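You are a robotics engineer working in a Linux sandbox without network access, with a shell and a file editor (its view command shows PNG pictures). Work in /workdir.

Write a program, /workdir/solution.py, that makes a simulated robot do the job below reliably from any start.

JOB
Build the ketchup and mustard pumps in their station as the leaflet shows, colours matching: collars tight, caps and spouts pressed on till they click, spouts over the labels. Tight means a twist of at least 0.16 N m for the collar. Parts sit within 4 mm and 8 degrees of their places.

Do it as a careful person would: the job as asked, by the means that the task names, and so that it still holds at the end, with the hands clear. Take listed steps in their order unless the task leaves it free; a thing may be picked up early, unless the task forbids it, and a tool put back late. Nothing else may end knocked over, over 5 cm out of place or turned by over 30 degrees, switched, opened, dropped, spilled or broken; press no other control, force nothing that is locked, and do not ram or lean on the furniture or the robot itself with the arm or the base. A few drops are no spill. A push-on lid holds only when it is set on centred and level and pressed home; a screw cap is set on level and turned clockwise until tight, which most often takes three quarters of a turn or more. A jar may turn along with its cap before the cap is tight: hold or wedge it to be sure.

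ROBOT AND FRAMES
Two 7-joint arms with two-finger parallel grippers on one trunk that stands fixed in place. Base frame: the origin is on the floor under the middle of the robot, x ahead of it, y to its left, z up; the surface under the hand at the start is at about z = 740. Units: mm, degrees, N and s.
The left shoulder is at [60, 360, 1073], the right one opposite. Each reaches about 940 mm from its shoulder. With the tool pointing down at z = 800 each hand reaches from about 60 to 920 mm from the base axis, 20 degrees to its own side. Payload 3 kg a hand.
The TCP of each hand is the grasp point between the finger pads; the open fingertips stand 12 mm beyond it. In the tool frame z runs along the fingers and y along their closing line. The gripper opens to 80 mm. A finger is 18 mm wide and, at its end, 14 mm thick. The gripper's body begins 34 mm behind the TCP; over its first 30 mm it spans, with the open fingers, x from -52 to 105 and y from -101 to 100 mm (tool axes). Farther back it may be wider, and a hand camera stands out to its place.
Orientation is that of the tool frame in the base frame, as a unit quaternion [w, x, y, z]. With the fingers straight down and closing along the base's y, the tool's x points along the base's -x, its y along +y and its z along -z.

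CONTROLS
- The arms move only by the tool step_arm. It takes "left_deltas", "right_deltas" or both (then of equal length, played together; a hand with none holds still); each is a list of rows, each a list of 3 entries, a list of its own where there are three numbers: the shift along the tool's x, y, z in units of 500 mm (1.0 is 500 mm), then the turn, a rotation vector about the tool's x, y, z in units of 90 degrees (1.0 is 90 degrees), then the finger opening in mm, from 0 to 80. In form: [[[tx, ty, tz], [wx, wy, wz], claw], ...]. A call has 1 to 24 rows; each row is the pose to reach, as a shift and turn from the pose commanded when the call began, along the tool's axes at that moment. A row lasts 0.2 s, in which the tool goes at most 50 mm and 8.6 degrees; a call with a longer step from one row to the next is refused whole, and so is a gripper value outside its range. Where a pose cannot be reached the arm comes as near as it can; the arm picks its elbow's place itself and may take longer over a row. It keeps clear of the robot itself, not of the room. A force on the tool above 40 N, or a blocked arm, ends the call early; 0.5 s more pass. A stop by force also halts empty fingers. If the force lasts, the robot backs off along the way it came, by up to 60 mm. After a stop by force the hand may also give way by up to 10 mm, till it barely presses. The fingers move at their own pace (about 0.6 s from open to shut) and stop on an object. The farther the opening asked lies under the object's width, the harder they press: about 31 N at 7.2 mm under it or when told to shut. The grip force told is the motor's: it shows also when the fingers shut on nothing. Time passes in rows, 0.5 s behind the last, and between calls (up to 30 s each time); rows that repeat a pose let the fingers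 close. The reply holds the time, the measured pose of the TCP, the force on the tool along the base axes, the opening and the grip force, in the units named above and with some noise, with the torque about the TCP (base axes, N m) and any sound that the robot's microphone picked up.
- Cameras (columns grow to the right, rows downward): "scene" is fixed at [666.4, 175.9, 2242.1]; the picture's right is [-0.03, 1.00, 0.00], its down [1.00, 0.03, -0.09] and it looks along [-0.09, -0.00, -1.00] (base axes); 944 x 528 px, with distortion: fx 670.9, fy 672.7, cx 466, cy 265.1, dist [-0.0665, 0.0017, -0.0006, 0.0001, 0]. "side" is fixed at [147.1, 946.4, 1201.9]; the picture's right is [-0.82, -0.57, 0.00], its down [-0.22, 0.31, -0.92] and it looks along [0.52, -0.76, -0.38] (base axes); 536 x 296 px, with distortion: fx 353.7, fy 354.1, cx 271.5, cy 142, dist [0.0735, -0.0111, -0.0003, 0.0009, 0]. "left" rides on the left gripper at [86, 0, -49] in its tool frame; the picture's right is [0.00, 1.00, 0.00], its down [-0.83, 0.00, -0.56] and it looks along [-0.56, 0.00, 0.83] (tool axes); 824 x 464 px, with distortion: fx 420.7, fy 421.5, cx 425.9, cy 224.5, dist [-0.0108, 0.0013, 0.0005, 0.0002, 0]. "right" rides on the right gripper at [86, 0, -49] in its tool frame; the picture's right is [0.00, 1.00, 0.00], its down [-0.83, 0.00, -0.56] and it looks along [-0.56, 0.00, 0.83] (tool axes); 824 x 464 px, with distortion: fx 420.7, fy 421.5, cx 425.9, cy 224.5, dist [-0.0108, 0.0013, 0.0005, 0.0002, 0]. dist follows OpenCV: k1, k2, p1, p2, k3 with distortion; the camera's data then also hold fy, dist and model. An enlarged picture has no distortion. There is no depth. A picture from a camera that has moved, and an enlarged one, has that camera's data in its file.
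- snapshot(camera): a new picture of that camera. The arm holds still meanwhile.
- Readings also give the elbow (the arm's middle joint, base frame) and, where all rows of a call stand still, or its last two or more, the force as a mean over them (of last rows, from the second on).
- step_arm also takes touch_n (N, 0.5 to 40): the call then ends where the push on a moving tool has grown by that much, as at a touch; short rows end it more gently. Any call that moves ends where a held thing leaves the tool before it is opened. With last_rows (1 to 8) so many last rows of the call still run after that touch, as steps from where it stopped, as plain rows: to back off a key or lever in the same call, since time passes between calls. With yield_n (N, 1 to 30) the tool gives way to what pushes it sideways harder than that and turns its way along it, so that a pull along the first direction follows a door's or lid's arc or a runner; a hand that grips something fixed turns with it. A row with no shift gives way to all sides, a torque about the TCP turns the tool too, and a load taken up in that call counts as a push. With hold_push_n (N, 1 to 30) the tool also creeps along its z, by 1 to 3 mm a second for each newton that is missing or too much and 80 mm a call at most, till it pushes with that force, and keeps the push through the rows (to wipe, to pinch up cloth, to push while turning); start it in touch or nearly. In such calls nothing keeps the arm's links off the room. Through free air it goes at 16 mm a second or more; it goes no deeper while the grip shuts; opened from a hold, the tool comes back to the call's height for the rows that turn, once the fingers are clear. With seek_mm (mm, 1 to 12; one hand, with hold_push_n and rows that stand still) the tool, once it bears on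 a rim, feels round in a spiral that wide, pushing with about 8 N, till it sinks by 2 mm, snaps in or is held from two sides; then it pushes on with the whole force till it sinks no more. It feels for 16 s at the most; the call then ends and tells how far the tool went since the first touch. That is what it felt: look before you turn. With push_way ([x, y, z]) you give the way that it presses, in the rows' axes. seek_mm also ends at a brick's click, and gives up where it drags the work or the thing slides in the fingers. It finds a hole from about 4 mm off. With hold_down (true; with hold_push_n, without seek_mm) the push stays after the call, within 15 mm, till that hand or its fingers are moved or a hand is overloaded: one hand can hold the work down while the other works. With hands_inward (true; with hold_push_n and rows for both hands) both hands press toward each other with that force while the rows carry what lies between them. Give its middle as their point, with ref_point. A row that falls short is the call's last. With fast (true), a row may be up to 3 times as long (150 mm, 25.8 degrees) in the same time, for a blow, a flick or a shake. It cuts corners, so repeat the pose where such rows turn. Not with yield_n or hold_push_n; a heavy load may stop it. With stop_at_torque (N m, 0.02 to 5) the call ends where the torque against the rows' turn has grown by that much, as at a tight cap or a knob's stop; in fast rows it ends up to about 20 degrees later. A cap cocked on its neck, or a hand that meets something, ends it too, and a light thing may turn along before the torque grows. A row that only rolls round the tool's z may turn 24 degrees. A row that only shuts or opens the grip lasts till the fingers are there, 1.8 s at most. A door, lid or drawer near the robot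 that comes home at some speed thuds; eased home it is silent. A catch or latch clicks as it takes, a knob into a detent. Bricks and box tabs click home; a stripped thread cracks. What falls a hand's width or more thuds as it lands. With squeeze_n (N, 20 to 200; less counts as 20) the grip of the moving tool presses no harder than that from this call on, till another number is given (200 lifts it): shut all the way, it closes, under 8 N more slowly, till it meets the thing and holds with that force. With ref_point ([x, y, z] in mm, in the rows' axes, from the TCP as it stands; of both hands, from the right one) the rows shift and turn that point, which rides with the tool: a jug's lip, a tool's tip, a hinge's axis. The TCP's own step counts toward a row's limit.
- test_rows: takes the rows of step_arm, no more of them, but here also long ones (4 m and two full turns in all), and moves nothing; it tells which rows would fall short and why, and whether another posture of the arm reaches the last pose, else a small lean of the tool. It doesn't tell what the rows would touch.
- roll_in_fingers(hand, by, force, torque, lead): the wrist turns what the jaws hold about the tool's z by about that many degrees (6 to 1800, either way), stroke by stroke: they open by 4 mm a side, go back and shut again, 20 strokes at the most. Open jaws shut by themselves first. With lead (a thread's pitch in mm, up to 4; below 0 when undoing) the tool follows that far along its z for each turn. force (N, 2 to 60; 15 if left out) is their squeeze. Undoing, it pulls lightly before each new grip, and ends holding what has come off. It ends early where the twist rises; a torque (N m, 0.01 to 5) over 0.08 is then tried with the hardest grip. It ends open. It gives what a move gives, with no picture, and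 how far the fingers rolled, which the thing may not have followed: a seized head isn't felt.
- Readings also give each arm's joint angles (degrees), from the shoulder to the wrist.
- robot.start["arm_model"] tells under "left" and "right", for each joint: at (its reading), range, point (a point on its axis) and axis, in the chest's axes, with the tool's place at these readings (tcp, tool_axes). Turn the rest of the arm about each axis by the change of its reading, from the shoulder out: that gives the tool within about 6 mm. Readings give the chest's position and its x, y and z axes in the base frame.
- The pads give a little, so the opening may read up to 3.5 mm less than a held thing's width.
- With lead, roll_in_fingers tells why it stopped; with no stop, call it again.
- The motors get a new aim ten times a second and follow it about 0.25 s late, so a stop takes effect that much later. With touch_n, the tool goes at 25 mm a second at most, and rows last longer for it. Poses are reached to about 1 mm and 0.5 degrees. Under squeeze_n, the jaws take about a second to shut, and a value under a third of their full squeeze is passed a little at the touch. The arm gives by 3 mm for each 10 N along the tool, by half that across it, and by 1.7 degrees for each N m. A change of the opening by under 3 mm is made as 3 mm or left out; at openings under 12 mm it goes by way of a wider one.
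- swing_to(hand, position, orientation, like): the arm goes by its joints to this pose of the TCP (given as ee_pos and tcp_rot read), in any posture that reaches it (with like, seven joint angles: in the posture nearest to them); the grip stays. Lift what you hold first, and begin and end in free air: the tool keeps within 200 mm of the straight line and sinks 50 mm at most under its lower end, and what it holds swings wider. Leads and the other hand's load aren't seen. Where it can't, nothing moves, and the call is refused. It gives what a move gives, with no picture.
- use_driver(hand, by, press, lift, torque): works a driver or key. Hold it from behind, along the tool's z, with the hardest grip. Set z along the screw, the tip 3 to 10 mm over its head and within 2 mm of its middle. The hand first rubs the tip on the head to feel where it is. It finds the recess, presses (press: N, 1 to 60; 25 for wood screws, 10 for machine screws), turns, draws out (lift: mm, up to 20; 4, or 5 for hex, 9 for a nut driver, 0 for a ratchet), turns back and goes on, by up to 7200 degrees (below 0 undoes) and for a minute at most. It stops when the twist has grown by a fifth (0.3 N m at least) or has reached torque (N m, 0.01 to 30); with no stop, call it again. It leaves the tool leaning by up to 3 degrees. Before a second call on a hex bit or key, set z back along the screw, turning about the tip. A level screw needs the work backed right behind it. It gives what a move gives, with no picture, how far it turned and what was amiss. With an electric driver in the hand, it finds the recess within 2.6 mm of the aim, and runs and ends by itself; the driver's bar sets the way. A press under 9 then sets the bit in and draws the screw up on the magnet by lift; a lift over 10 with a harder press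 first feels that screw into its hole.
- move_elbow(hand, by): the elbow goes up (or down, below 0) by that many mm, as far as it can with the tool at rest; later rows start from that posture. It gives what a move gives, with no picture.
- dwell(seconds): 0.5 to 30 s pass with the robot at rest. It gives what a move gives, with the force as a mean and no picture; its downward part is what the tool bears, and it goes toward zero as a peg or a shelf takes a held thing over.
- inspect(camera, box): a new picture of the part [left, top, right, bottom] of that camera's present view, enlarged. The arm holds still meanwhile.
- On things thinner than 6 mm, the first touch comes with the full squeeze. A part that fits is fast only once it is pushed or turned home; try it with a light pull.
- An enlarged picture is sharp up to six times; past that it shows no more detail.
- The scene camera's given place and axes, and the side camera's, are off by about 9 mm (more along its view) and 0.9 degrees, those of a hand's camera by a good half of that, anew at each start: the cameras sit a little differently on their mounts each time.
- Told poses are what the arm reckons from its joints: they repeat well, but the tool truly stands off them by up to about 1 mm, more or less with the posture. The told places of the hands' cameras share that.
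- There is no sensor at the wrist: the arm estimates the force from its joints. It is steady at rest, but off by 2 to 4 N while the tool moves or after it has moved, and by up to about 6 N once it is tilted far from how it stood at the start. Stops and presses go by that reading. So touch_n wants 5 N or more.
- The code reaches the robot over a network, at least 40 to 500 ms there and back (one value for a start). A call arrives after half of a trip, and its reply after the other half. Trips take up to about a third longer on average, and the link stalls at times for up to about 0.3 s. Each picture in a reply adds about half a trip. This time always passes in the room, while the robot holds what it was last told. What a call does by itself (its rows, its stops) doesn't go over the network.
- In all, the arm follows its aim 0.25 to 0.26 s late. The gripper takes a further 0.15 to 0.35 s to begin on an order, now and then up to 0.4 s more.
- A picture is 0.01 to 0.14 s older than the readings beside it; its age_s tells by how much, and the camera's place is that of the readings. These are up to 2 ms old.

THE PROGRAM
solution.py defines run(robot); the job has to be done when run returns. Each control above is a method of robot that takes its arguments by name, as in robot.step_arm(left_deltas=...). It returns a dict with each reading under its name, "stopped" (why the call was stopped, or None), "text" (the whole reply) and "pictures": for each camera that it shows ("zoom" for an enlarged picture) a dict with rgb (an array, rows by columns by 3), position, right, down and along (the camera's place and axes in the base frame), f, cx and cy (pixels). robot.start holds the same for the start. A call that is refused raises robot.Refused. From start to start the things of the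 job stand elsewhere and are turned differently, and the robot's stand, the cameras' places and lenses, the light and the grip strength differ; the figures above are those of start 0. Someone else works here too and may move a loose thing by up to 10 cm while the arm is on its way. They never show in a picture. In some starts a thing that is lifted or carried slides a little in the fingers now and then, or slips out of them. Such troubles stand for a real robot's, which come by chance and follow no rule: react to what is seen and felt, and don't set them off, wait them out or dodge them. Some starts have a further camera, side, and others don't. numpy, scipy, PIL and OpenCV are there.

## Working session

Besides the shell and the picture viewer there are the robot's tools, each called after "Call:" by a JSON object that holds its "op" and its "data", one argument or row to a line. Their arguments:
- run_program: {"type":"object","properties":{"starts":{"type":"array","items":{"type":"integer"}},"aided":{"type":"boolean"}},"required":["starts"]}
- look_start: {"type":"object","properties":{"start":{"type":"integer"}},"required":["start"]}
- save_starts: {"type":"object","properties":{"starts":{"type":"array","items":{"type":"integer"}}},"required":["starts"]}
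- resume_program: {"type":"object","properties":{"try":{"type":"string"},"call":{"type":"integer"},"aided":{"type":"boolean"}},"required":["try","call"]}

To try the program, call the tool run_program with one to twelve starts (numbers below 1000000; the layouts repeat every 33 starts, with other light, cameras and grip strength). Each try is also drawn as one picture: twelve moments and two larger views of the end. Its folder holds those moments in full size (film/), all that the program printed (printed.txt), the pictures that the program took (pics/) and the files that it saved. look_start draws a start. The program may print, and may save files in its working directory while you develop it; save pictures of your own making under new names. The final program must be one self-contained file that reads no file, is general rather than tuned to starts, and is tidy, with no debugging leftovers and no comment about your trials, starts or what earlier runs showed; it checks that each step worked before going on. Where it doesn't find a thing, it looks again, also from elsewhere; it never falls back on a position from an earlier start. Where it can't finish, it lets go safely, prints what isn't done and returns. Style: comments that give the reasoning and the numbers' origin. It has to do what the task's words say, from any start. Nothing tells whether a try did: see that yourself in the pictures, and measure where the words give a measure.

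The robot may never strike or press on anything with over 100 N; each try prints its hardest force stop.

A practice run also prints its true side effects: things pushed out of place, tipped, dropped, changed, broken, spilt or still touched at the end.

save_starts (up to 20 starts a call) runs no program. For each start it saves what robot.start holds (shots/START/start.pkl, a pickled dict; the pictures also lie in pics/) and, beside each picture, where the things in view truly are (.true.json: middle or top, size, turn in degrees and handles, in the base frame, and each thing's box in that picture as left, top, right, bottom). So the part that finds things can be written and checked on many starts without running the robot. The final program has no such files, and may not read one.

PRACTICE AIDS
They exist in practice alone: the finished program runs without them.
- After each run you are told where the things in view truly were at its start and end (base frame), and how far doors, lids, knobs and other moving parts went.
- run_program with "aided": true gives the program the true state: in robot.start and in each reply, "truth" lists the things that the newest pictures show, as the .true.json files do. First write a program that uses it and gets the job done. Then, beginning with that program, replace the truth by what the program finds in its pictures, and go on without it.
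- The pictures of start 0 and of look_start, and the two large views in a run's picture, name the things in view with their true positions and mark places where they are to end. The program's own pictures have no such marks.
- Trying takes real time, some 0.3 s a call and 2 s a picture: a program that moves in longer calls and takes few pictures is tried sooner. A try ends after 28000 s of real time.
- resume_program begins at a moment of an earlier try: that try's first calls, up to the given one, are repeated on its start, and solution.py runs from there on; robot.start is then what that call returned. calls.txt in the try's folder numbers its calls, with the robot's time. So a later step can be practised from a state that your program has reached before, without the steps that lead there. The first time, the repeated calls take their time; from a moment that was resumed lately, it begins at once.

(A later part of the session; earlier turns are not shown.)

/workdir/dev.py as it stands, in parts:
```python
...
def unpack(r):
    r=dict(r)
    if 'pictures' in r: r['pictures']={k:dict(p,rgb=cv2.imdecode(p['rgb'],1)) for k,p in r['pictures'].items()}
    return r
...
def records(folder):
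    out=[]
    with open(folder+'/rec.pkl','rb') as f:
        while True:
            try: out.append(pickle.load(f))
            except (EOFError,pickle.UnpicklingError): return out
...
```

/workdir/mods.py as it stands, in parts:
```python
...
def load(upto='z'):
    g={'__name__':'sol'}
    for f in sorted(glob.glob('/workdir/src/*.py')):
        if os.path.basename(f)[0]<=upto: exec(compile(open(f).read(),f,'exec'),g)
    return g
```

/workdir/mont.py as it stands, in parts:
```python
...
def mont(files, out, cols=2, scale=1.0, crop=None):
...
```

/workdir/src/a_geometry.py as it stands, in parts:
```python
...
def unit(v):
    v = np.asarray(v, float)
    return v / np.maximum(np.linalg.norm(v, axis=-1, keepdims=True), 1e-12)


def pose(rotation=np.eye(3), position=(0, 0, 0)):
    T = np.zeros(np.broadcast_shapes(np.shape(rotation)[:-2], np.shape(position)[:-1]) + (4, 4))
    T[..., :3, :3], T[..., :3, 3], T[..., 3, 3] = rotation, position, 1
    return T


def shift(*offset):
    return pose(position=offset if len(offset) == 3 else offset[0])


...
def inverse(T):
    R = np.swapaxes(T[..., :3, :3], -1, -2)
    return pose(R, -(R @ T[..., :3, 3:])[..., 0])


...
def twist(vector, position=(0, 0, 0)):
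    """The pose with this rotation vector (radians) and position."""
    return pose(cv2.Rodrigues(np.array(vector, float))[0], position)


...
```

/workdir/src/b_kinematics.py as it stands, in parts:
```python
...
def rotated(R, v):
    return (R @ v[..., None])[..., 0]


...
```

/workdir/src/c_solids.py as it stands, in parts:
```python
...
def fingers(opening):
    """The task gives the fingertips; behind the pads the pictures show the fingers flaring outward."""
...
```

```bash
cd /workdir; cat src/a_geometry.py src/b_kinematics.py src/c_solids.py
```

```text
import cv2
import numpy as np
from scipy.optimize import least_squares
from scipy.spatial.transform import Rotation

# ----------------------------------------------------------------------------------------------
# Geometry. A pose is a 4 x 4 matrix in mm; angles are degrees unless a name says otherwise.
# ----------------------------------------------------------------------------------------------

X, Y, Z = np.eye(3)


def unit(v):
    v = np.asarray(v, float)
    return v / np.maximum(np.linalg.norm(v, axis=-1, keepdims=True), 1e-12)


def pose(rotation=np.eye(3), position=(0, 0, 0)):
    T = np.zeros(np.broadcast_shapes(np.shape(rotation)[:-2], np.shape(position)[:-1]) + (4, 4))
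    T[..., :3, :3], T[..., :3, 3], T[..., 3, 3] = rotation, position, 1
    return T


def shift(*offset):
    return pose(position=offset if len(offset) == 3 else offset[0])


def spin(axis, radians):
    """Rotation matrices about one unit axis (Rodrigues' formula)."""
    K = np.array([[0, -axis[2], axis[1]], [axis[2], 0, -axis[0]], [-axis[1], axis[0], 0]])
    radians = np.asarray(radians, float)[..., None, None]
    return np.eye(3) + np.sin(radians) * K + (1 - np.cos(radians)) * (K @ K)


def turn(axis, degrees, about=(0, 0, 0)):
    R = spin(unit(axis), np.radians(degrees))
    return pose(R, about - R @ about)


def inverse(T):
    R = np.swapaxes(T[..., :3, :3], -1, -2)
    return pose(R, -(R @ T[..., :3, 3:])[..., 0])


def apply(T, points):
    return np.asarray(points, float) @ T[:3, :3].T + T[:3, 3]


def rotation_vector(T):
    return cv2.Rodrigues(np.ascontiguousarray(T[:3, :3]))[0][:, 0]


def twist(vector, position=(0, 0, 0)):
    """The pose with this rotation vector (radians) and position."""
    return pose(cv2.Rodrigues(np.array(vector, float))[0], position)


def angle_between(a, b):
    return np.degrees(np.arccos(np.clip(np.sum(unit(a) * unit(b), -1), -1, 1)))


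def apart(A, B):
    """Distance and angle between two poses."""
    return np.linalg.norm(A[:3, 3] - B[:3, 3]), np.degrees(np.linalg.norm(rotation_vector(inverse(A) @ B)))


def between(A, B, step_mm, step_degrees):
    """Evenly spaced poses on the straight way from A (left out) to B."""
    distance, angle = apart(A, B)
    count = int(max(1, np.ceil(distance / step_mm), np.ceil(angle / step_degrees)))
    D = inverse(A) @ B
    return [A @ twist(rotation_vector(D) * k / count, D[:3, 3] * k / count) for k in range(1, count + 1)]


def aligned(T, direction):
    """T turned about its origin, by the shortest way, until its z axis has that direction."""
    axis = np.cross(T[:3, 2], direction)
    axis = axis if np.linalg.norm(axis) > 1e-9 else T[:3, 0]
    return turn(axis, angle_between(T[:3, 2], direction), T[:3, 3]) @ T


def heading(vector):
    return np.degrees(np.arctan2(vector[1], vector[0]))


def wrap(degrees):
    return (degrees + 180) % 360 - 180


# Fingers down, closing along the base's y, the camera on the robot's side.
DOWN = pose(np.diag([-1.0, 1.0, -1.0]))


def leaning(position, azimuth, lean):
    """Tool pose whose wrist leans towards that azimuth; a positive lean raises the camera's side."""
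    return shift(position) @ turn(Z, azimuth) @ turn(Y, lean) @ DOWN
# ----------------------------------------------------------------------------------------------
# Arm kinematics, from the model that the robot gives. Joint angles are radians here.
# ----------------------------------------------------------------------------------------------


def swept_angle(axis, a, b):
    """The turn about the axis that brings a towards b."""
    return np.arctan2(np.cross(a, b) @ axis, np.sum(a * b, -1) - (a @ axis) * (b @ axis))


def turns_for(axis, vector, onto, value):
    """Both turns of the vector about the axis after which its part along `onto` has that value."""
    fixed = (vector @ axis) * (axis @ onto)
    a, b = vector @ onto - fixed, np.cross(axis, vector) @ onto
    with np.errstate(invalid="ignore", divide="ignore"):
        spread = np.arccos((value - fixed) / np.hypot(a, b))
    return np.arctan2(b, a) + np.stack([spread, -spread])


def rotated(R, v):
    return (R @ v[..., None])[..., 0]


class Chain:
    def __init__(self, start, side):
        model = start["arm_model"][side]
        chest = pose(np.array(start["chest axes"]).T, start["chest position"])
        self.zero = np.radians(model["at"])
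        self.low, self.high = np.radians(model["range"]).T
        self.points = apply(chest, model["point"])
        self.axes = unit(np.array(model["axis"]) @ chest[:3, :3].T)
        self.tool = chest @ pose(Rotation.from_matrix(np.array(model["tool_axes"]).T).as_matrix(), model["tcp"])

    def forward(self, q):
        """Tool pose, and each joint's point and axis, for one posture or an array of them."""
        T, points, axes = pose(position=np.zeros(q.shape[:-1] + (3,))), [], []
        for i, (point, axis) in enumerate(zip(self.points, self.axes)):
            points.append(T[..., :3, :3] @ point + T[..., :3, 3])
            axes.append(T[..., :3, :3] @ axis)
            R = spin(axis, q[..., i] - self.zero[i])
            T = T @ pose(R, point - R @ point)
        return T @ self.tool, np.stack(points, -2), np.stack(axes, -2)

    def room(self, q):
        """Degrees left to the nearest joint limit."""
        return np.degrees(np.minimum(q - self.low, self.high - q).min(-1))

    def postures(self, T):
        """Postures that reach T, the most comfortable first.

        With the last joint chosen the rest is closed form: the shoulder-to-wrist distance gives the
        elbow, the shoulder's place as seen from the hand gives the wrist, and what is left of the
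        rotation gives the three shoulder joints.
        """
        axes, shoulder, elbow, wrist, flange = self.axes, *self.points[[0, 3, 4, 6]]
        motion = T @ inverse(self.tool)
        t7 = np.arange(self.low[6], self.high[6], np.radians(3)) - self.zero[6]
        seen = spin(axes[6], t7) @ (apply(inverse(motion), shoulder) - flange) + flange - wrist
        fore, upper = wrist - elbow, shoulder - elbow
        t4 = turns_for(axes[3], fore, upper, (fore @ fore + upper @ upper - np.sum(seen ** 2, -1)) / 2)
        t4 = np.fmax(*np.radians(wrap(np.degrees(t4 + self.zero[3])))) - self.zero[3]
        unbent = spin(axes[3], -t4) @ upper - fore
        t6 = turns_for(axes[5], seen, axes[4], unbent @ axes[4])
        t5 = swept_angle(axes[4], rotated(spin(axes[5], t6), seen), unbent)
        outer = spin(axes[3], t4) @ spin(axes[4], t5) @ spin(axes[5], t6) @ spin(axes[6], t7)
        inner = motion[:3, :3] @ np.swapaxes(outer, -1, -2)
        t2 = turns_for(axes[1], axes[2], axes[0], inner @ axes[2] @ axes[0])
        t1 = swept_angle(axes[0], spin(axes[1], t2) @ axes[2], inner @ axes[2])
        t3 = swept_angle(axes[2], axes[1], rotated(spin(axes[1], -t2) @ spin(axes[0], -t1), inner @ axes[1]))
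        q = np.stack(np.broadcast_arrays(t1, t2, t3, t4, t5, t6, t7), -1).reshape(-1, 7) + self.zero
        q = q[np.isfinite(q).all(1)]
        q = (q - self.low) % (2 * np.pi) + self.low
        # Keep to the family of postures with the upper arm ahead of the trunk and the wrist unflipped:
        # between these the joints have short ways.
        q = q[(self.room(q) > 4) & (np.abs(q[:, [0, 2, 4]]) < np.radians([115, 115, 135])).all(1)]
        return q[np.argsort(self.strain(q))]

    def strain(self, q):
        """Grows with a swung-out elbow, a twisted forearm, a stretched arm and joints near their ends."""
        degrees = np.degrees(q)
        near_end = np.maximum(0, 1 - np.degrees(np.minimum(q - self.low, self.high - q)) / 25)
        stretched = np.maximum(0, 1 - (degrees[..., 3] - 27) / 30)
        return np.sum((degrees[..., [0, 2, 4]] / [110, 110, 130]) ** 2, -1) + 3 * np.sum(near_end ** 2, -1) + 2 * stretched ** 2

    def follow(self, q, poses):
        """The postures on a way of closely spaced poses, as far as the joints can go with room to spare."""
        postures = []
        for T in poses:
            for _ in range(12):
                F, points, axes = self.forward(q)
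                # 300 mm weigh as much as one radian.
                error = np.r_[(T[:3, 3] - F[:3, 3]) / 300, rotation_vector(T @ inverse(F))]
                if np.linalg.norm(error) < 1e-3:
                    break
                J = np.vstack([np.cross(axes, F[:3, 3] - points).T / 300, axes.T])
                q = q + J.T @ np.linalg.solve(J @ J.T + 1e-3 * np.eye(6), error)
            # At 27 degrees the elbow is stretched out.
            if np.linalg.norm(error) > 2e-3 or self.room(q) < 4 or q[3] < np.radians(32):
                break
            postures.append(q)
        return postures
# ----------------------------------------------------------------------------------------------
# Solids. Every shape is a few convex pieces; a piece is a stack of rings of corner points.
# ----------------------------------------------------------------------------------------------


def circle(centre, axis, radius, count=32):
    axis = unit(axis)
    u = unit(np.cross(Y if abs(axis[0]) > 0.9 else X, axis))
    return centre + radius * spin(axis, np.arange(count) * 2 * np.pi / count) @ u


def lathe(*profile, at=(0, 0)):
    """A round piece along z, from pairs of height and radius."""
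    return np.array([circle(np.array([*at, z]), Z, radius) for z, radius in profile])


def slab(*profile):
    """A four-sided piece along z, from triples of height, x range and y range."""
    return np.array([[[x[0], y[0], z], [x[1], y[0], z], [x[1], y[1], z], [x[0], y[1], z]] for z, x, y in profile], float)


def box(x, y, z):
    return slab((z[0], x, y), (z[1], x, y))


def pipe(path, radius):
    """The pieces of a tube along a line of points."""
    path = np.array(path, float)
    ways = unit(np.diff(path, axis=0))
    rings = [circle(p, way, radius, 16) for p, way in zip(path, [ways[0], *(ways[:-1] + ways[1:]), ways[-1]])]
    return [np.array(pair) for pair in zip(rings, rings[1:])]


def bounding_planes(piece):
    """Sixteen planes round the piece and one at each end, as rows of normal and offset."""
    axis = unit(np.cross(piece[0, 1] - piece[0, 0], piece[0, 2] - piece[0, 1]))
    axis = axis * np.sign(axis @ (piece[-1].mean(0) - piece[0].mean(0)))
    outward = spin(axis, np.arange(16) * np.pi / 8) @ unit(piece[0, 1] - piece[0, 0])
    first, last = (piece[0] @ outward.T).max(0), (piece[-1] @ outward.T).max(0)
    length = axis @ (piece[-1].mean(0) - piece[0].mean(0))
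    taper = (last - first) / length * (len(piece) == 2)
    normals = np.vstack([unit(outward - taper[:, None] * axis), axis, -axis])
    return np.c_[normals, -(piece.reshape(-1, 3) @ normals.T).max(0)]


def evenly(line, spacing):
    """Points along a line of points, no farther apart than the spacing."""
    way = np.r_[0, np.cumsum(np.linalg.norm(np.diff(line, axis=0), axis=1))]
    steps = np.linspace(0, way[-1], int(np.ceil(way[-1] / spacing)) + 1)
    return np.stack([np.interp(steps, way, column) for column in line.T], 1)


class Solid:
    def __init__(self, *pieces, planes=None):
        self.pieces = pieces
        self.planes = np.array([bounding_planes(p) for p in pieces]).reshape(-1, 18, 4) if planes is None else planes
        self.low = np.array([p.min((0, 1)) for p in pieces]).reshape(-1, 3)
        self.high = np.array([p.max((0, 1)) for p in pieces]).reshape(-1, 3)

    def at(self, T):
        return Solid(*(apply(T, p) for p in self.pieces), planes=self.planes @ inverse(T))

    def __add__(self, other):
        return Solid(*self.pieces, *other.pieces, planes=np.concatenate([self.planes, other.planes]))

    def skin(self, spacing):
        """Points all over the surface."""
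        points = []
        for piece in self.pieces:
            ends = piece[[0, -1]].mean(1, keepdims=True) + 0 * piece[:1]
            rings = np.concatenate([ends[:1], piece, ends[1:]])
            for a, b in zip(rings, rings[1:]):
                for t in np.linspace(0, 1, int(np.linalg.norm(b - a, axis=1).max() / spacing) + 2):
                    ring = a + t * (b - a)
                    edges = zip(ring, np.roll(ring, 1, 0)) if len(ring) == 4 else [[*ring, ring[0]]]
                    points += [evenly(np.array(edge), spacing) for edge in edges]
        points = np.vstack(points)
        # Where points crowd, the outermost one of each small cell is enough.
        points = points[np.argsort(-np.linalg.norm(points - points.mean(0), axis=1))]
        return points[np.unique(np.round(points / (0.7 * spacing)), axis=0, return_index=True)[1]]

    def near(self, low, high):
        return self.planes[(self.low < high).all(1) & (self.high > low).all(1)]

    def distances(self, points, reach=12):
        """How far each point lies outside the solid (below 0: inside), up to `reach`."""
        planes = self.near(points.min(0) - reach, points.max(0) + reach)
        if not len(planes):
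            return np.full(len(points), float(reach))
        return np.minimum((planes[..., :3] @ points.T + planes[..., 3:]).max(1).min(0), reach)

    def hides(self, eye, points, slack=0.0):
        """Whether the line of sight to each point passes through a piece that is grown by `slack`."""
        planes = self.near(np.minimum(points.min(0), eye) - slack, np.maximum(points.max(0), eye) + slack)
        start = (planes[..., :3] @ eye + planes[..., 3] - slack)[..., None]
        rate = planes[..., :3] @ (points - eye).T + 1e-9
        crossing = -start / rate
        enters, leaves = np.where(rate < 0, crossing, 0).max(1), np.where(rate > 0, crossing, 1).min(1)
        return (np.maximum(enters, 0) < np.minimum(leaves, 1)).any(0)


def fingers(opening):
    """The task gives the fingertips; behind the pads the pictures show the fingers flaring outward."""
    inner = opening / 2
    tip = box((-9, 9), (inner, inner + 14), (-7, 12))
    root = slab((-35, (-11, 11), (inner, inner + 27)), (-22, (-11, 11), (inner, inner + 27)))
    flare = slab((-22, (-11, 11), (inner, inner + 26)), (-7, (-9.5, 9.5), (inner, inner + 15)))
    return Solid(*(piece * [1, side, 1] for piece in (tip, root, flare) for side in (1, -1)))


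# The hand behind the fingers, as the other hand's camera shows it: palm, plug box, camera, its stalk,
# flange, and the knob and cable beside the flange.
HAND = Solid(slab((-100, (-31, 31), (-102, 102)), (-34, (-19, 19), (-102, 102))),
             box((-53, -20), (-18, 18), (-78, -38)),
             apply(shift(93, 0, -60) @ turn(Y, -34), box((-14, 14), (-14, 14), (-14, 14))),
             *pipe([(25, 0, -92), (90, 0, -62)], 6),
             lathe((-160, 46), (-100, 46)),
             box((-22, 22), (-92, 92), (-138, -100)))
```

```bash
cd /workdir; cat dev.py mods.py calib_t.py solution.py tl.py mont.py
```

```text
"""Development only: records every call with its reply, and replays such a record."""
import pickle,sys,cv2,time,traceback,numpy as np,os
def pack(r):
    r=dict(r)
    if 'pictures' in r: r['pictures']={k:dict(p,rgb=cv2.imencode('.png',p['rgb'],[cv2.IMWRITE_PNG_COMPRESSION,1])[1]) for k,p in r['pictures'].items()}
    return r
def unpack(r):
    r=dict(r)
    if 'pictures' in r: r['pictures']={k:dict(p,rgb=cv2.imdecode(p['rgb'],1)) for k,p in r['pictures'].items()}
    return r
NOW=[0,0.0]
class Recorder:
    def __init__(s,robot):
        s.robot=robot; s.start=robot.start; s.Refused=robot.Refused; s.f=open('rec.pkl','wb'); pickle.dump(('start',{},pack(s.start)),s.f)
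    def __getattr__(s,name):
        def call(**kw):
            try: r=getattr(s.robot,name)(**kw)
            except s.Refused as e:
                pickle.dump((name,kw,str(e)),s.f); s.f.flush(); NOW[0]+=1; raise
            pickle.dump((name,kw,pack(r)),s.f); s.f.flush(); NOW[0]+=1; NOW[1]=r.get('time',NOW[1]); return r
        return call
def records(folder):
    out=[]
    with open(folder+'/rec.pkl','rb') as f:
        while True:
            try: out.append(pickle.load(f))
            except (EOFError,pickle.UnpicklingError): return out
class End(BaseException): pass
class Replay:
    class Refused(Exception): pass
    def __init__(s,folder,upto=10**9): s.rec=records(folder); s.start=unpack(s.rec[0][2]); s.k=0; s.upto=upto; NOW[:]=0,0.0
    def __getattr__(s,name):
        def call(**kw):
            s.k+=1
            if s.k>=min(len(s.rec),s.upto): raise End('end of record')
            n,k,r=s.rec[s.k]; NOW[0]=s.k
            if n!=name: raise End(f'diverged at {s.k}: {name} instead of {n}')
            if isinstance(r,str): raise s.Refused(r)
            NOW[1]=r.get('time',NOW[1]); return unpack(r)
        return call
def run(main,robot,g):
    f=open('log.txt','w',buffering=1); real=print; t0=time.time(); cv2.setNumThreads(1)
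    def log(*a,**k): real(f'[{NOW[0]} {NOW[1]:.0f}s]',*a,file=f)
    def both(*a,**k): log('PRINT',*a); real(*a)
    np.set_printoptions(precision=1,suppress=True,linewidth=170); g['log']=log; g['print']=both
    try: main(Recorder(robot))
    except BaseException: log(traceback.format_exc()); raise
    finally:
        import resource; log('real %.0f s, cpu %.0f s, rss %d MB'%(time.time()-t0,time.process_time(),resource.getrusage(0).ru_maxrss/1024))
import glob,os
def load(upto='z'):
    g={'__name__':'sol'}
    for f in sorted(glob.glob('/workdir/src/*.py')):
        if os.path.basename(f)[0]<=upto: exec(compile(open(f).read(),f,'exec'),g)
    return g
import pickle,cv2,sys,time
from kin import *
from scipy.optimize import least_squares
np.set_printoptions(precision=2,suppress=True,linewidth=150)
def feats(c):
    g=cv2.cvtColor(c['rgb'],cv2.COLOR_RGB2GRAY)
    mask=np.full(g.shape,255,np.uint8); mask[320:,:300]=0; mask[320:,540:]=0
    kp,de=cv2.SIFT_create(2500,contrastThreshold=0.02,enable_precise_upscale=True).detectAndCompute(g,mask)
    K=np.array([[c['f'],0,c['cx']],[0,c['fy'],c['cy']],[0,0,1]])
    n=cv2.undistortPoints(np.array([k.pt for k in kp])[:,None],K,np.array(c['dist']))[:,0]
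    return np.c_[n,np.ones(len(n))],de
def X(x): return pose(rotv(x[3:6]/300),x[:3])
def pairs(cs):
    F=[feats(c) for c in cs]; out=[]
    for i in range(len(cs)):
        for j in range(i):
            m=[a for a,b in cv2.BFMatcher().knnMatch(F[i][1],F[j][1],k=2) if a.distance<0.75*b.distance]
            if len(m)>10: out.append((i,j,F[i][0][[a.queryIdx for a in m]],F[j][0][[a.trainIdx for a in m]]))
    return out
def epi(Ts,prs):
    r=[]
    for i,j,a,b in prs:
        A=a@Ts[i][:3,:3].T; B=b@Ts[j][:3,:3].T; t=unit(Ts[i][:3,3]-Ts[j][:3,3])
        r.append(420*np.einsum('ij,ij->i',np.cross(A,B),np.tile(t,(len(A),1)))/np.sqrt((np.cross(A,t)**2).sum(1)+(np.cross(B,t)**2).sum(1)))
    return r
def calib(cs,prs,free=True):
    T=[campose(c) for c in cs]; n=len(cs)
    x=np.zeros(6)
    for s in (8,3,1):
        x=least_squares(lambda x:np.r_[np.concatenate(epi([t@X(x) for t in T],prs)),x*0.05],x,loss='cauchy',f_scale=s).x
    r=epi([t@X(x) for t in T],prs)
    p2=[(i,j,a[abs(e)<2],b[abs(e)<2]) for (i,j,a,b),e in zip(prs,r) if (abs(e)<2).sum()>8]
    print(' rigid',x,'n',sum(len(p[2]) for p in p2),'med',np.median(np.abs(np.concatenate(epi([t@X(x) for t in T],p2)))).round(2))
    def f(z):
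        e=np.concatenate(epi([t@X(z[:6])@X(z[6+6*k:12+6*k]) for k,t in enumerate(T)],p2))/0.4
        return np.r_[np.sign(e)*np.sqrt(np.log1p(e*e)),z[6:]/0.3,z[:6]/10]
    s=least_squares(f,np.r_[x,np.zeros(6*n)]); z=s.x
    print(' free ',z[:6],'sd',np.sqrt(np.diag(np.linalg.inv(s.jac.T@s.jac)))[:6],'per-view rms',np.sqrt((z[6:].reshape(-1,6)**2).mean(0)))
    return z[:6]
if __name__=='__main__':
  res={}
  for s in (0,3,7):
    L=pickle.load(open(f'runs/005_start{s}/log.pkl','rb'))
    for h in('left','right'):
        cs=[r['pictures'][h] for t,hh,r,st in L if t=='cal' and hh==h]
        M=np.mean([inv(tool(st,h))@campose(r['pictures'][h]) for t,hh,r,st in L if t=='cal' and hh==h],0)
        print(s,h,np.round(M[:3,3],2),np.round(M[:3,2],4).tolist())
        prs=pairs(cs)
        res[s,h]=calib(cs,prs)
        calib(cs[:6],[p for p in prs if p[0]<6])
  pickle.dump(res,open('tmp/cal.pkl','wb'))
import sys; sys.path.insert(0,'/workdir')
import mods,dev
globals().update({k:v for k,v in mods.load('c').items() if not k.startswith('__')})
VIEWS=[(650,110,1040,90,0,0),(480,450,1030,0,0,0),(500,140,1030,0,0,0),(690,110,1100,0,-45,-50),(690,110,1100,0,-30,0),(690,110,1100,0,-45,50),(740,260,1100,0,-20,40),(650,450,1040,-90,0,0),
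 (780,450,1030,-180,30,0),(780,130,1030,-180,30,0),(520,130,1030,-180,30,0),(520,450,1030,-180,30,0)]
def main(robot):
    C={h:Chain(robot.start,h) for h in('left','right')}; now=[robot.start]
    def go(h,T):
        Q=C[h].postures(T); q0=np.radians(now[0][h+'_joint angles'])
        Q=Q[np.argsort(C[h].strain(Q)+0.1*np.sum((Q-q0)**2,1))]
        for q in Q[:12:4]:
            try: now[0]=robot.swing_to(hand=h,position=T[:3,3].tolist(),orientation=Rotation.from_matrix(T[:3,:3]).as_quat()[[3,0,1,2]].tolist(),like=np.degrees(q).tolist()); return True
            except robot.Refused as e: log('refused',h,T[:3,3],np.degrees(q0),np.degrees(q))
        log('failed',h,T[:3,3],len(Q))
    for h,s in(('left',1),('right',-1)): go(h,leaning([330,s*420,1120],0,0))
    robot.snapshot(camera='scene')
    for h,s in(('left',1),('right',-1)):
        for x,y,z,az,lean,roll in VIEWS:
            if go(h,leaning([x,s*y+25,z],s*az,lean)@turn(Z,s*roll)): robot.snapshot(camera=h)
        go(h,leaning([330,s*420,1120],0,0))
def run(robot): dev.run(main,robot,globals())
import json,glob
def truth(s):
    T={}
    for f in glob.glob(f'shots/{s}/pics/*.true.json'):
        for t in json.load(open(f))['things']:
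            T[(t['name'],tuple(t['centre']))]=t
    return [T[k] for k in sorted(T)]
import sys, cv2, numpy as np
def mont(files, out, cols=2, scale=1.0, crop=None):
    ims=[]
    for f in files:
        im=cv2.imread(f) if isinstance(f,str) else f
        if crop: im=im[crop[1]:crop[3],crop[0]:crop[2]]
        im=cv2.resize(im,None,fx=scale,fy=scale,interpolation=cv2.INTER_CUBIC if scale>1 else cv2.INTER_AREA)
        if isinstance(f,str): cv2.putText(im,f[-28:],(3,12),0,0.4,(0,255,255),1)
        ims.append(im)
    h=max(i.shape[0] for i in ims); w=max(i.shape[1] for i in ims)
    rows=(len(ims)+cols-1)//cols
    M=np.zeros((rows*h,cols*w,3),np.uint8)
    for k,i in enumerate(ims):
        M[k//cols*h:k//cols*h+i.shape[0],k%cols*w:k%cols*w+i.shape[1]]=i
    cv2.imwrite(out,M)
if __name__=='__main__':
    mont(sys.argv[4:],sys.argv[1],int(sys.argv[2]),float(sys.argv[3]))
```

```bash
cd /workdir; python -c "
import dev,cv2,numpy as np
from mont import mont
R=dev.records('runs/024_start4')
ims=[]
for n,k,r in R:
    if n=='snapshot' and k['camera']!='scene':
        ims.append(dev.unpack(r)['pictures'][k['camera']]['rgb'][...,::-1].copy())
mont([ims[i] for i in (0,1,2,7,8,12,13,14)],'tmp/m.png',2,1.0)
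print([ (n,k.get('camera')) for n,k,r in R[:8]])
r=R[3][2]; print(r.keys()); print(r['truth'][:3])
"; cat shots/4/pics/000_scene.true.json | python -c "
import json,sys
for t in json.load(sys.stdin)['things']: print(t)"
```

```text
[('start', None), ('swing_to', None), ('swing_to', None), ('snapshot', 'scene'), ('swing_to', None), ('snapshot', 'left'), ('swing_to', None), ('snapshot', 'left')]
dict_keys(['stopped', 'text', 'taken', 'truth', 'pictures'])
[{'name': 'sauce station', 'centre': [626.0, -5.0, 787.0], 'size': [264.0, 124.0, 95.0], 'yaw': -88.0, 'tilt': 0, 'foot_top_z': [740.0, 835.0]}, {'name': 'pump body', 'centre': [773.0, 119.0, 783.0], 'size': [112.0, 112.0, 103.0], 'yaw': -13.0, 'tilt': 71, 'foot_top_z': [714.0, 853.0]}, {'name': 'valve ball', 'centre': [885.0, 278.0, 747.0], 'size': [14.0, 14.0, 14.0], 'yaw': 73.0, 'tilt': 0, 'foot_top_z': [740.0, 754.0]}]
{'name': 'sauce station', 'centre': [626.0, -5.0, 787.0], 'size': [264.0, 124.0, 95.0], 'yaw': -88.0, 'tilt': 0, 'foot_top_z': [740.0, 835.0], 'box': [371, 245, 520, 342]}
{'name': 'pump body', 'centre': [773.0, 119.0, 783.0], 'size': [112.0, 112.0, 103.0], 'yaw': -13.0, 'tilt': 71, 'foot_top_z': [714.0, 853.0], 'box': [451, 348, 516, 409]}
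{'name': 'valve ball', 'centre': [885.0, 278.0, 747.0], 'size': [14.0, 14.0, 14.0], 'yaw': 73.0, 'tilt': 0, 'foot_top_z': [740.0, 754.0], 'box': [546, 459, 553, 466]}
{'name': 'valve ball', 'centre': [482.0, 27.0, 747.0], 'size': [14.0, 14.0, 14.0], 'yaw': -63.0, 'tilt': 0, 'foot_top_z': [740.0, 754.0], 'box': [477, 234, 483, 241]}
{'name': 'spring', 'centre': [791.0, 440.0, 775.0], 'size': [22.0, 21.0, 70.0], 'yaw': 47.0, 'tilt': 0, 'foot_top_z': [740.0, 810.0], 'box': [634, 431, 656, 445]}
{'name': 'plunger', 'centre': [762.0, -42.0, 777.0], 'size': [24.0, 24.0, 75.0], 'yaw': 87.0, 'tilt': 0, 'foot_top_z': [740.0, 815.0], 'box': [404, 352, 417, 364]}
{'name': 'pump body', 'centre': [720.0, -345.0, 807.0], 'size': [112.0, 112.0, 103.0], 'yaw': -90.0, 'tilt': 0, 'foot_top_z': [756.0, 859.0], 'box': [225, 255, 299, 326]}
{'name': 'valve ball', 'centre': [789.0, -86.0, 747.0], 'size': [14.0, 14.0, 14.0], 'yaw': 4.0, 'tilt': 0, 'foot_top_z': [740.0, 754.0], 'box': [383, 361, 390, 368]}
{'name': 'valve ball', 'centre': [747.0, -98.0, 747.0], 'size': [14.0, 14.0, 14.0], 'yaw': -109.0, 'tilt': 0, 'foot_top_z': [740.0, 754.0], 'box': [383, 339, 390, 346]}
{'name': 'spring', 'centre': [830.0, -217.0, 775.0], 'size': [22.0, 21.0, 70.0], 'yaw': -8.0, 'tilt': 0, 'foot_top_z': [740.0, 810.0], 'box': [304, 359, 324, 372]}
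{'name': 'plunger', 'centre': [486.0, -172.0, 777.0], 'size': [24.0, 24.0, 75.0], 'yaw': 47.0, 'tilt': 0, 'foot_top_z': [740.0, 815.0], 'box': [383, 203, 396, 222]}
{'name': 'collar', 'centre': [657.0, 193.0, 757.0], 'size': [42.0, 42.0, 18.0], 'yaw': 165.0, 'tilt': 0, 'foot_top_z': [748.0, 766.0], 'box': [526, 328, 547, 349]}
{'name': 'plunger cap', 'centre': [732.0, 51.0, 751.0], 'size': [36.0, 36.0, 22.0], 'yaw': 9.0, 'tilt': 0, 'foot_top_z': [740.0, 762.0], 'box': [450, 346, 468, 365]}
{'name': 'spout', 'centre': [560.0, 444.0, 755.0], 'size': [30.0, 81.0, 51.0], 'yaw': 7.0, 'tilt': 112, 'foot_top_z': [727.0, 784.0], 'box': [649, 304, 681, 340]}
{'name': 'collar', 'centre': [497.0, -110.0, 749.0], 'size': [42.0, 42.0, 18.0], 'yaw': -69.0, 'tilt': 0, 'foot_top_z': [740.0, 758.0], 'box': [406, 216, 426, 238]}
{'name': 'plunger cap', 'centre': [471.0, -283.0, 751.0], 'size': [36.0, 36.0, 22.0], 'yaw': 120.0, 'tilt': 0, 'foot_top_z': [740.0, 762.0], 'box': [333, 187, 352, 205]}
```

View /workdir/tmp/m.png

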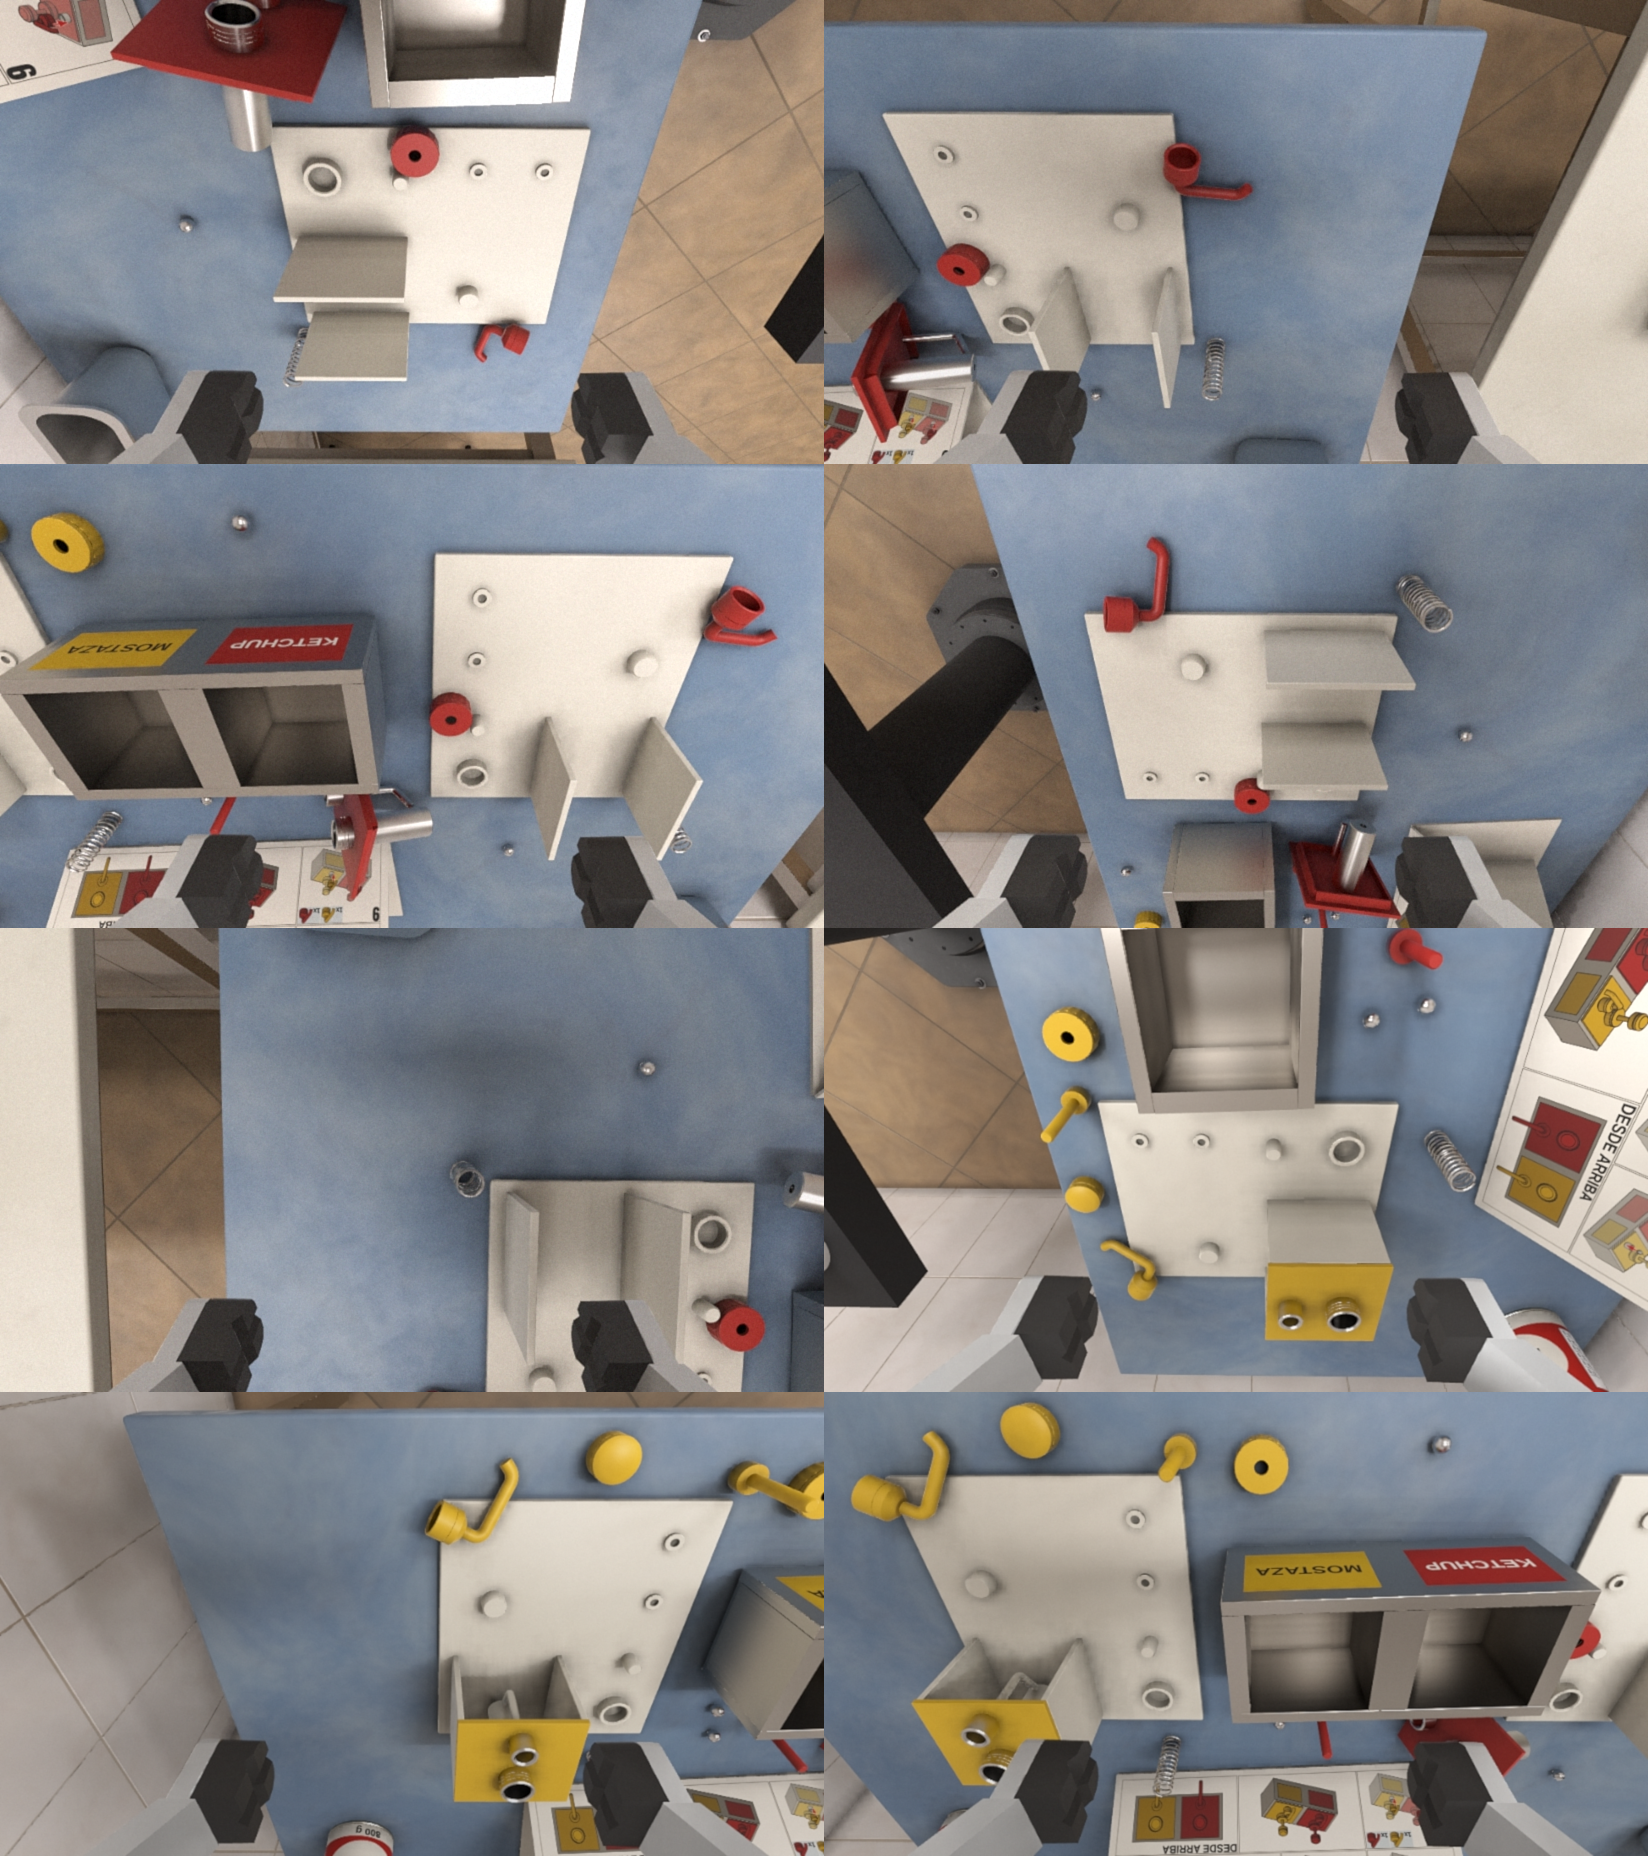

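```bash
cd /workdir; free -m | head -3; cat > src/e_views.py <<'E'
# ----------------------------------------------------------------------------------------------
# Pictures. Only the hand cameras are used: they come close, and they can be calibrated.
# ----------------------------------------------------------------------------------------------

CAMERA = shift(86, 0, -49) @ pose(np.array([[0, 1, 0], [-0.829, 0, -0.559], [-0.559, 0, 0.829]]).T)


def ramp(values, low, high):
    return np.clip((values - low) / (high - low), 0, 1)


class View:
    def __init__(self, picture, side, tool, hands):
        self.K = np.array([[picture["f"], 0, picture["cx"]], [0, picture.get("fy", picture["f"]), picture["cy"]], [0, 0, 1]])
        rgb = np.ascontiguousarray(picture["rgb"])
        self.size = rgb.shape[1::-1]
        maps = cv2.initUndistortRectifyMap(self.K, np.array(picture.get("dist", np.zeros(5))), None, self.K, self.size, cv2.CV_32FC1)
        self.rgb = cv2.remap(rgb, *maps, cv2.INTER_CUBIC, borderMode=cv2.BORDER_REPLICATE)
        self.side, self.tool, self.hands = side, tool, hands
        self.told = pose(np.array([picture[axis] for axis in ("right", "down", "along")]).T, picture["position"])
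        self.shades = {}
        self.put(self.told)

    def put(self, T):
        self.pose, self.eye, self.P = T, T[:3, 3], self.K @ inverse(T)[:3]

    def mounted(self, error):
        """The camera's pose if it sits on its mount with this error (mm, and 1/300 radians)."""
        mount = self.tool @ CAMERA
        return mount @ twist(error[3:] / 300, error[:3]) @ np.linalg.inv(mount) @ self.told

    def project(self, points):
        """Pixels and depths."""
        p = points @ self.P[:, :3].T + self.P[:, 3]
        return p[..., :2] / np.maximum(p[..., 2:], 1), p[..., 2]

    def covers(self, pixels, border=3):
        return ((pixels > border) & (pixels < np.array(self.size) - 1 - border)).all(-1)

    def rays(self, pixels):
        """Directions through the pixels, per mm of depth."""
        return np.concatenate([pixels, np.ones_like(pixels[..., :1])], -1) @ (self.pose[:3, :3] @ np.linalg.inv(self.K)).T
E
cat > sv.py <<'E'
import mods,dev,numpy as np,cv2,pickle,time,sys
from mont import mont
import tl
G=mods.load(); globals().update({k:v for k,v in G.items() if not k.startswith('__')})
np.set_printoptions(precision=1,suppress=True,linewidth=170); cv2.setNumThreads(1)
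def toolof(r,h): return pose(Rotation.from_quat(np.roll(r[h+'_tcp_rot'],-1)).as_matrix(),r[h+'_ee_pos'])
def folder(s):
    import glob; return [f for f in sorted(glob.glob(f'runs/*_start{s}')) if f.split('/')[1][:3] in SURVEYS][-1]
SURVEYS=['024','025','026']
def views(s,cal=True):
    out=[]
    for n,k,r in dev.records(folder(s)):
        if isinstance(r,str): continue
        if 'left_ee_pos' in r: last=r
        if n=='snapshot' and k['camera']!='scene':
            h=k['camera']; T=toolof(last,h)
            out.append(View(dev.unpack(r)['pictures'][h],h,T,fingers(last[h+'_finger_gap']).at(T)))
    if cal:
        C=pickle.load(open(f'tmp/cal{s}.pkl','rb'))
        for v in out: v.put(v.mounted(C[v.side]))
    return out
def bgr(v): return v.rgb[...,::-1].copy()
def ortho(v,z,x=(380,1100),y=(-760,860),res=2,img=None):
    H=v.P@np.array([[0,res,x[0]],[res,0,y[0]],[0,0,z],[0,0,1]])
    return cv2.warpPerspective(bgr(v) if img is None else img,H,(int((y[1]-y[0])/res),int((x[1]-x[0])/res)),flags=cv2.INTER_LINEAR|cv2.WARP_INVERSE_MAP)
E
cat > t_cal.py <<'E'
from sv import *
def feats(v):
    mask=np.full(v.size[::-1],255,np.uint8); mask[320:,:300]=0; mask[320:,540:]=0
    kp,de=cv2.SIFT_create(1200,contrastThreshold=0.02,enable_precise_upscale=True).detectAndCompute(cv2.cvtColor(v.rgb,cv2.COLOR_RGB2GRAY),mask)
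    return np.array([k.pt for k in kp]),de
for s in map(int,sys.argv[1:]):
    V=views(s,False); t=time.time(); F=[feats(v) for v in V]; t1=time.time()
    I,J,A,B=[],[],[],[]
    for i in range(len(V)):
        for j in range(i):
            if np.linalg.norm(V[i].eye-V[j].eye)<40: continue
            a,b=F[i][1],F[j][1]; D=(a*a).sum(1)[:,None]+(b*b).sum(1)-2*a@b.T
            k=D.argmin(1); best=D[np.arange(len(a)),k]; D[np.arange(len(a)),k]=np.inf; ok=best<0.55*D.min(1)
            I+=[i]*ok.sum(); J+=[j]*ok.sum(); A.append(F[i][0][ok]); B.append(F[j][0][k[ok]])
    I,J,A,B=np.array(I),np.array(J),np.vstack(A),np.vstack(B); t2=time.time()
    def epi(x):
        T=np.array([v.mounted(x[:6] if v.side=='left' else x[6:]) for v in V]); M=np.array([t[:3,:3]@np.linalg.inv(v.K) for t,v in zip(T,V)])
        a=unit(rotated(M[I],np.c_[A,np.ones(len(A))])); b=unit(rotated(M[J],np.c_[B,np.ones(len(A))])); base=unit(T[I,:3,3]-T[J,:3,3])
        return 420*np.sum(np.cross(a,b)*base,1)/np.sqrt((np.cross(a,base)**2).sum(1)+(np.cross(b,base)**2).sum(1))
    x=np.zeros(12); n0=len(I)
    for sc in(8,3,1,0.5):
        ok=abs(epi(x))<5*sc; I,J,A,B=I[ok],J[ok],A[ok],B[ok]
        r=least_squares(lambda x:np.r_[epi(x),0.05*x],x,loss='cauchy',f_scale=sc,ftol=1e-4); x=r.x
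    e=epi(x); cross=(I>=12)&(J<12)
    print(s,x,'n',n0,len(I),cross.sum(),'med %.2f %.2f'%(np.median(abs(e[~cross])),np.median(abs(e[cross]))),'t %.1f %.1f %.1f'%(t1-t,t2-t1,time.time()-t2))
    print('   per view',np.bincount(np.r_[I,J],minlength=24))
    pickle.dump({'left':x[:6],'right':x[6:]},open(f'tmp/cal{s}.pkl','wb'))
E
python t_cal.py 0 3 7 4; python -c "
import pickle,numpy as np; np.set_printoptions(precision=1,suppress=True); print(pickle.load(open('tmp/cal.pkl','rb')))"
```

```text
               total        used        free      shared  buff/cache   available
Mem:            3984         337        3677          13         187        3647
Swap:              0           0           0
0 [-4.1  1.4  0.1  0.1  1.5 -1.6 -3.8  3.7 -5.9 -1.3  2.1  1.2] n 13329 6711 3284 med 0.27 0.24 t 2.0 0.3 0.9
   per view [ 350   29  335 1420 1904 1644 1397   65   30  237   82   45   81   41  181  605 2034 1673  957   27   13  154   68   50]
3 [-5.3  0.5  6.1 -1.  -0.5 -0.3  2.   2.7 10.9  0.5 -0.7  2.2] n 13534 6069 2898 med 0.18 0.18 t 2.1 0.3 0.8
   per view [ 349  106  238 1565 1758 1345 1499  226   49  166   98   65   50   55   84  417 1792 1356  502   71   40   81  114  112]
7 [-1.2 -0.8 -7.3  0.6 -0.7 -2.7  2.3 -2.9 -6.6  0.5  1.6  1.9] n 13285 5884 2849 med 0.21 0.20 t 2.1 0.4 0.7
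   per view [ 186   33  239  718 1636 1388  942   34   35  142   96   60  287   40  241 1149 1626 1358 1135   86   44  164   66   63]
4 [ 0.6 -1.2 -8.   3.   2.3 -1.6 -0.3  3.  -7.5  3.2 -1.8 -0.4] n 14504 6985 3625 med 0.19 0.17 t 2.1 0.4 0.7
   per view [  88   48  183  724 1970 1607  814   43   38  106   82   74  289   41  354 1441 2066 1794 1654  147   63  218   62   64]
{(0, 'left'): array([-3.8,  0.2,  0.9, -0.6,  1. , -1.5]), (0, 'right'): array([-2.9,  4.4, -6.4, -1. ,  1.5,  0.8]), (3, 'left'): array([-5.6,  0.2,  6. , -1.2, -0.1, -0.8]), (3, 'right'): array([ 2.5,  2.8,  9.9,  1. , -0.7,  1. ]), (7, 'left'): array([-2.6,  0.2, -7.7,  0.7,  0.5, -2.6]), (7, 'right'): array([ 1.2, -2.6, -6.6,  0.8,  2.5,  2. ])}
```

```bash
cd /workdir; sed -i 's/ok=best<0.55\*D.min(1)/ok=best<0.55*D.min(1); ok[np.argsort(np.where(ok,best,np.inf))[80:]]=False/' t_cal.py; python t_cal.py 0 1 2 3 4 5 6 7 8 9 10 | grep -v per
cat > t1.py <<'E'
from sv import *
ims=[]
for s in(0,4,6,9):
    V=views(s); O=np.array([ortho(v,748) for v in V]).astype(np.float32); O[(O==0).all(-1)]=np.nan
    ims.append(np.nan_to_num(np.nanmedian(O,0)).astype(np.uint8))
mont(ims,'tmp/m.png',2,1)
E
python t1.py 2>/dev/null
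```

```text
0 [-4.4  1.3  0.1 -0.1  1.6 -1.5 -3.7  3.6 -6.  -1.4  2.   1.1] n 8263 2957 1337 med 0.27 0.24 t 2.1 0.4 0.6
1 [-0.  -4.4  7.2  1.9 -0.6  0.4 -2.3 -2.7  9.4  0.6  1.6  2.6] n 7858 2752 1182 med 0.26 0.22 t 1.9 0.3 0.5
2 [-2.2  1.  -1.6 -2.9  1.4  0.1  1.   0.6  6.3  0.9  1.2 -1.1] n 8470 2818 1234 med 0.29 0.28 t 1.9 0.4 0.5
3 [-5.3  0.   6.1 -1.3 -0.5 -0.4  2.1  2.3 10.7  0.4 -0.9  2.3] n 9049 2737 1162 med 0.21 0.20 t 2.0 0.3 0.4
4 [ 0.9 -1.4 -7.9  2.8  2.1 -1.6  0.5  3.1 -7.7  3.2 -2.4 -0.7] n 9291 3090 1450 med 0.25 0.19 t 2.1 0.4 0.4
5 [ 4.3 -6.6 -0.7  2.3  2.6 -0.4 -2.3  4.1  5.1 -1.5  1.9 -1.6] n 9428 2905 1234 med 0.25 0.19 t 2.1 0.4 0.6
6 [-2.2  3.7  4.8 -0.3  0.5  1.1  4.8 -5.7 -6.   0.5 -1.9  0.5] n 8930 2841 1243 med 0.37 0.23 t 2.0 0.4 0.7
7 [-1.5 -0.6 -7.3  0.6 -0.5 -2.6  2.7 -2.9 -6.7  0.5  1.4  1.8] n 9164 3027 1402 med 0.21 0.20 t 2.0 0.4 0.5
8 [ 5.4 -1.7 -2.4  0.6 -1.4 -1.5  4.8 -5.9 -4.7  1.  -0.6  0.2] n 8362 2595 1286 med 0.21 0.17 t 2.0 0.3 0.5
9 [ 6.  -2.2  3.7 -0.8  1.5 -0.4  3.6 -0.6  2.8  1.4 -1.  -0.4] n 9666 2803 1226 med 0.25 0.22 t 2.1 0.4 0.5
10 [ 1.8 -1.2 -2.6  1.1  1.9 -1.2  1.7 -1.1 13.6 -1.   1.8 -1.5] n 9423 2828 1268 med 0.21 0.20 t 2.1 0.3 0.4
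```

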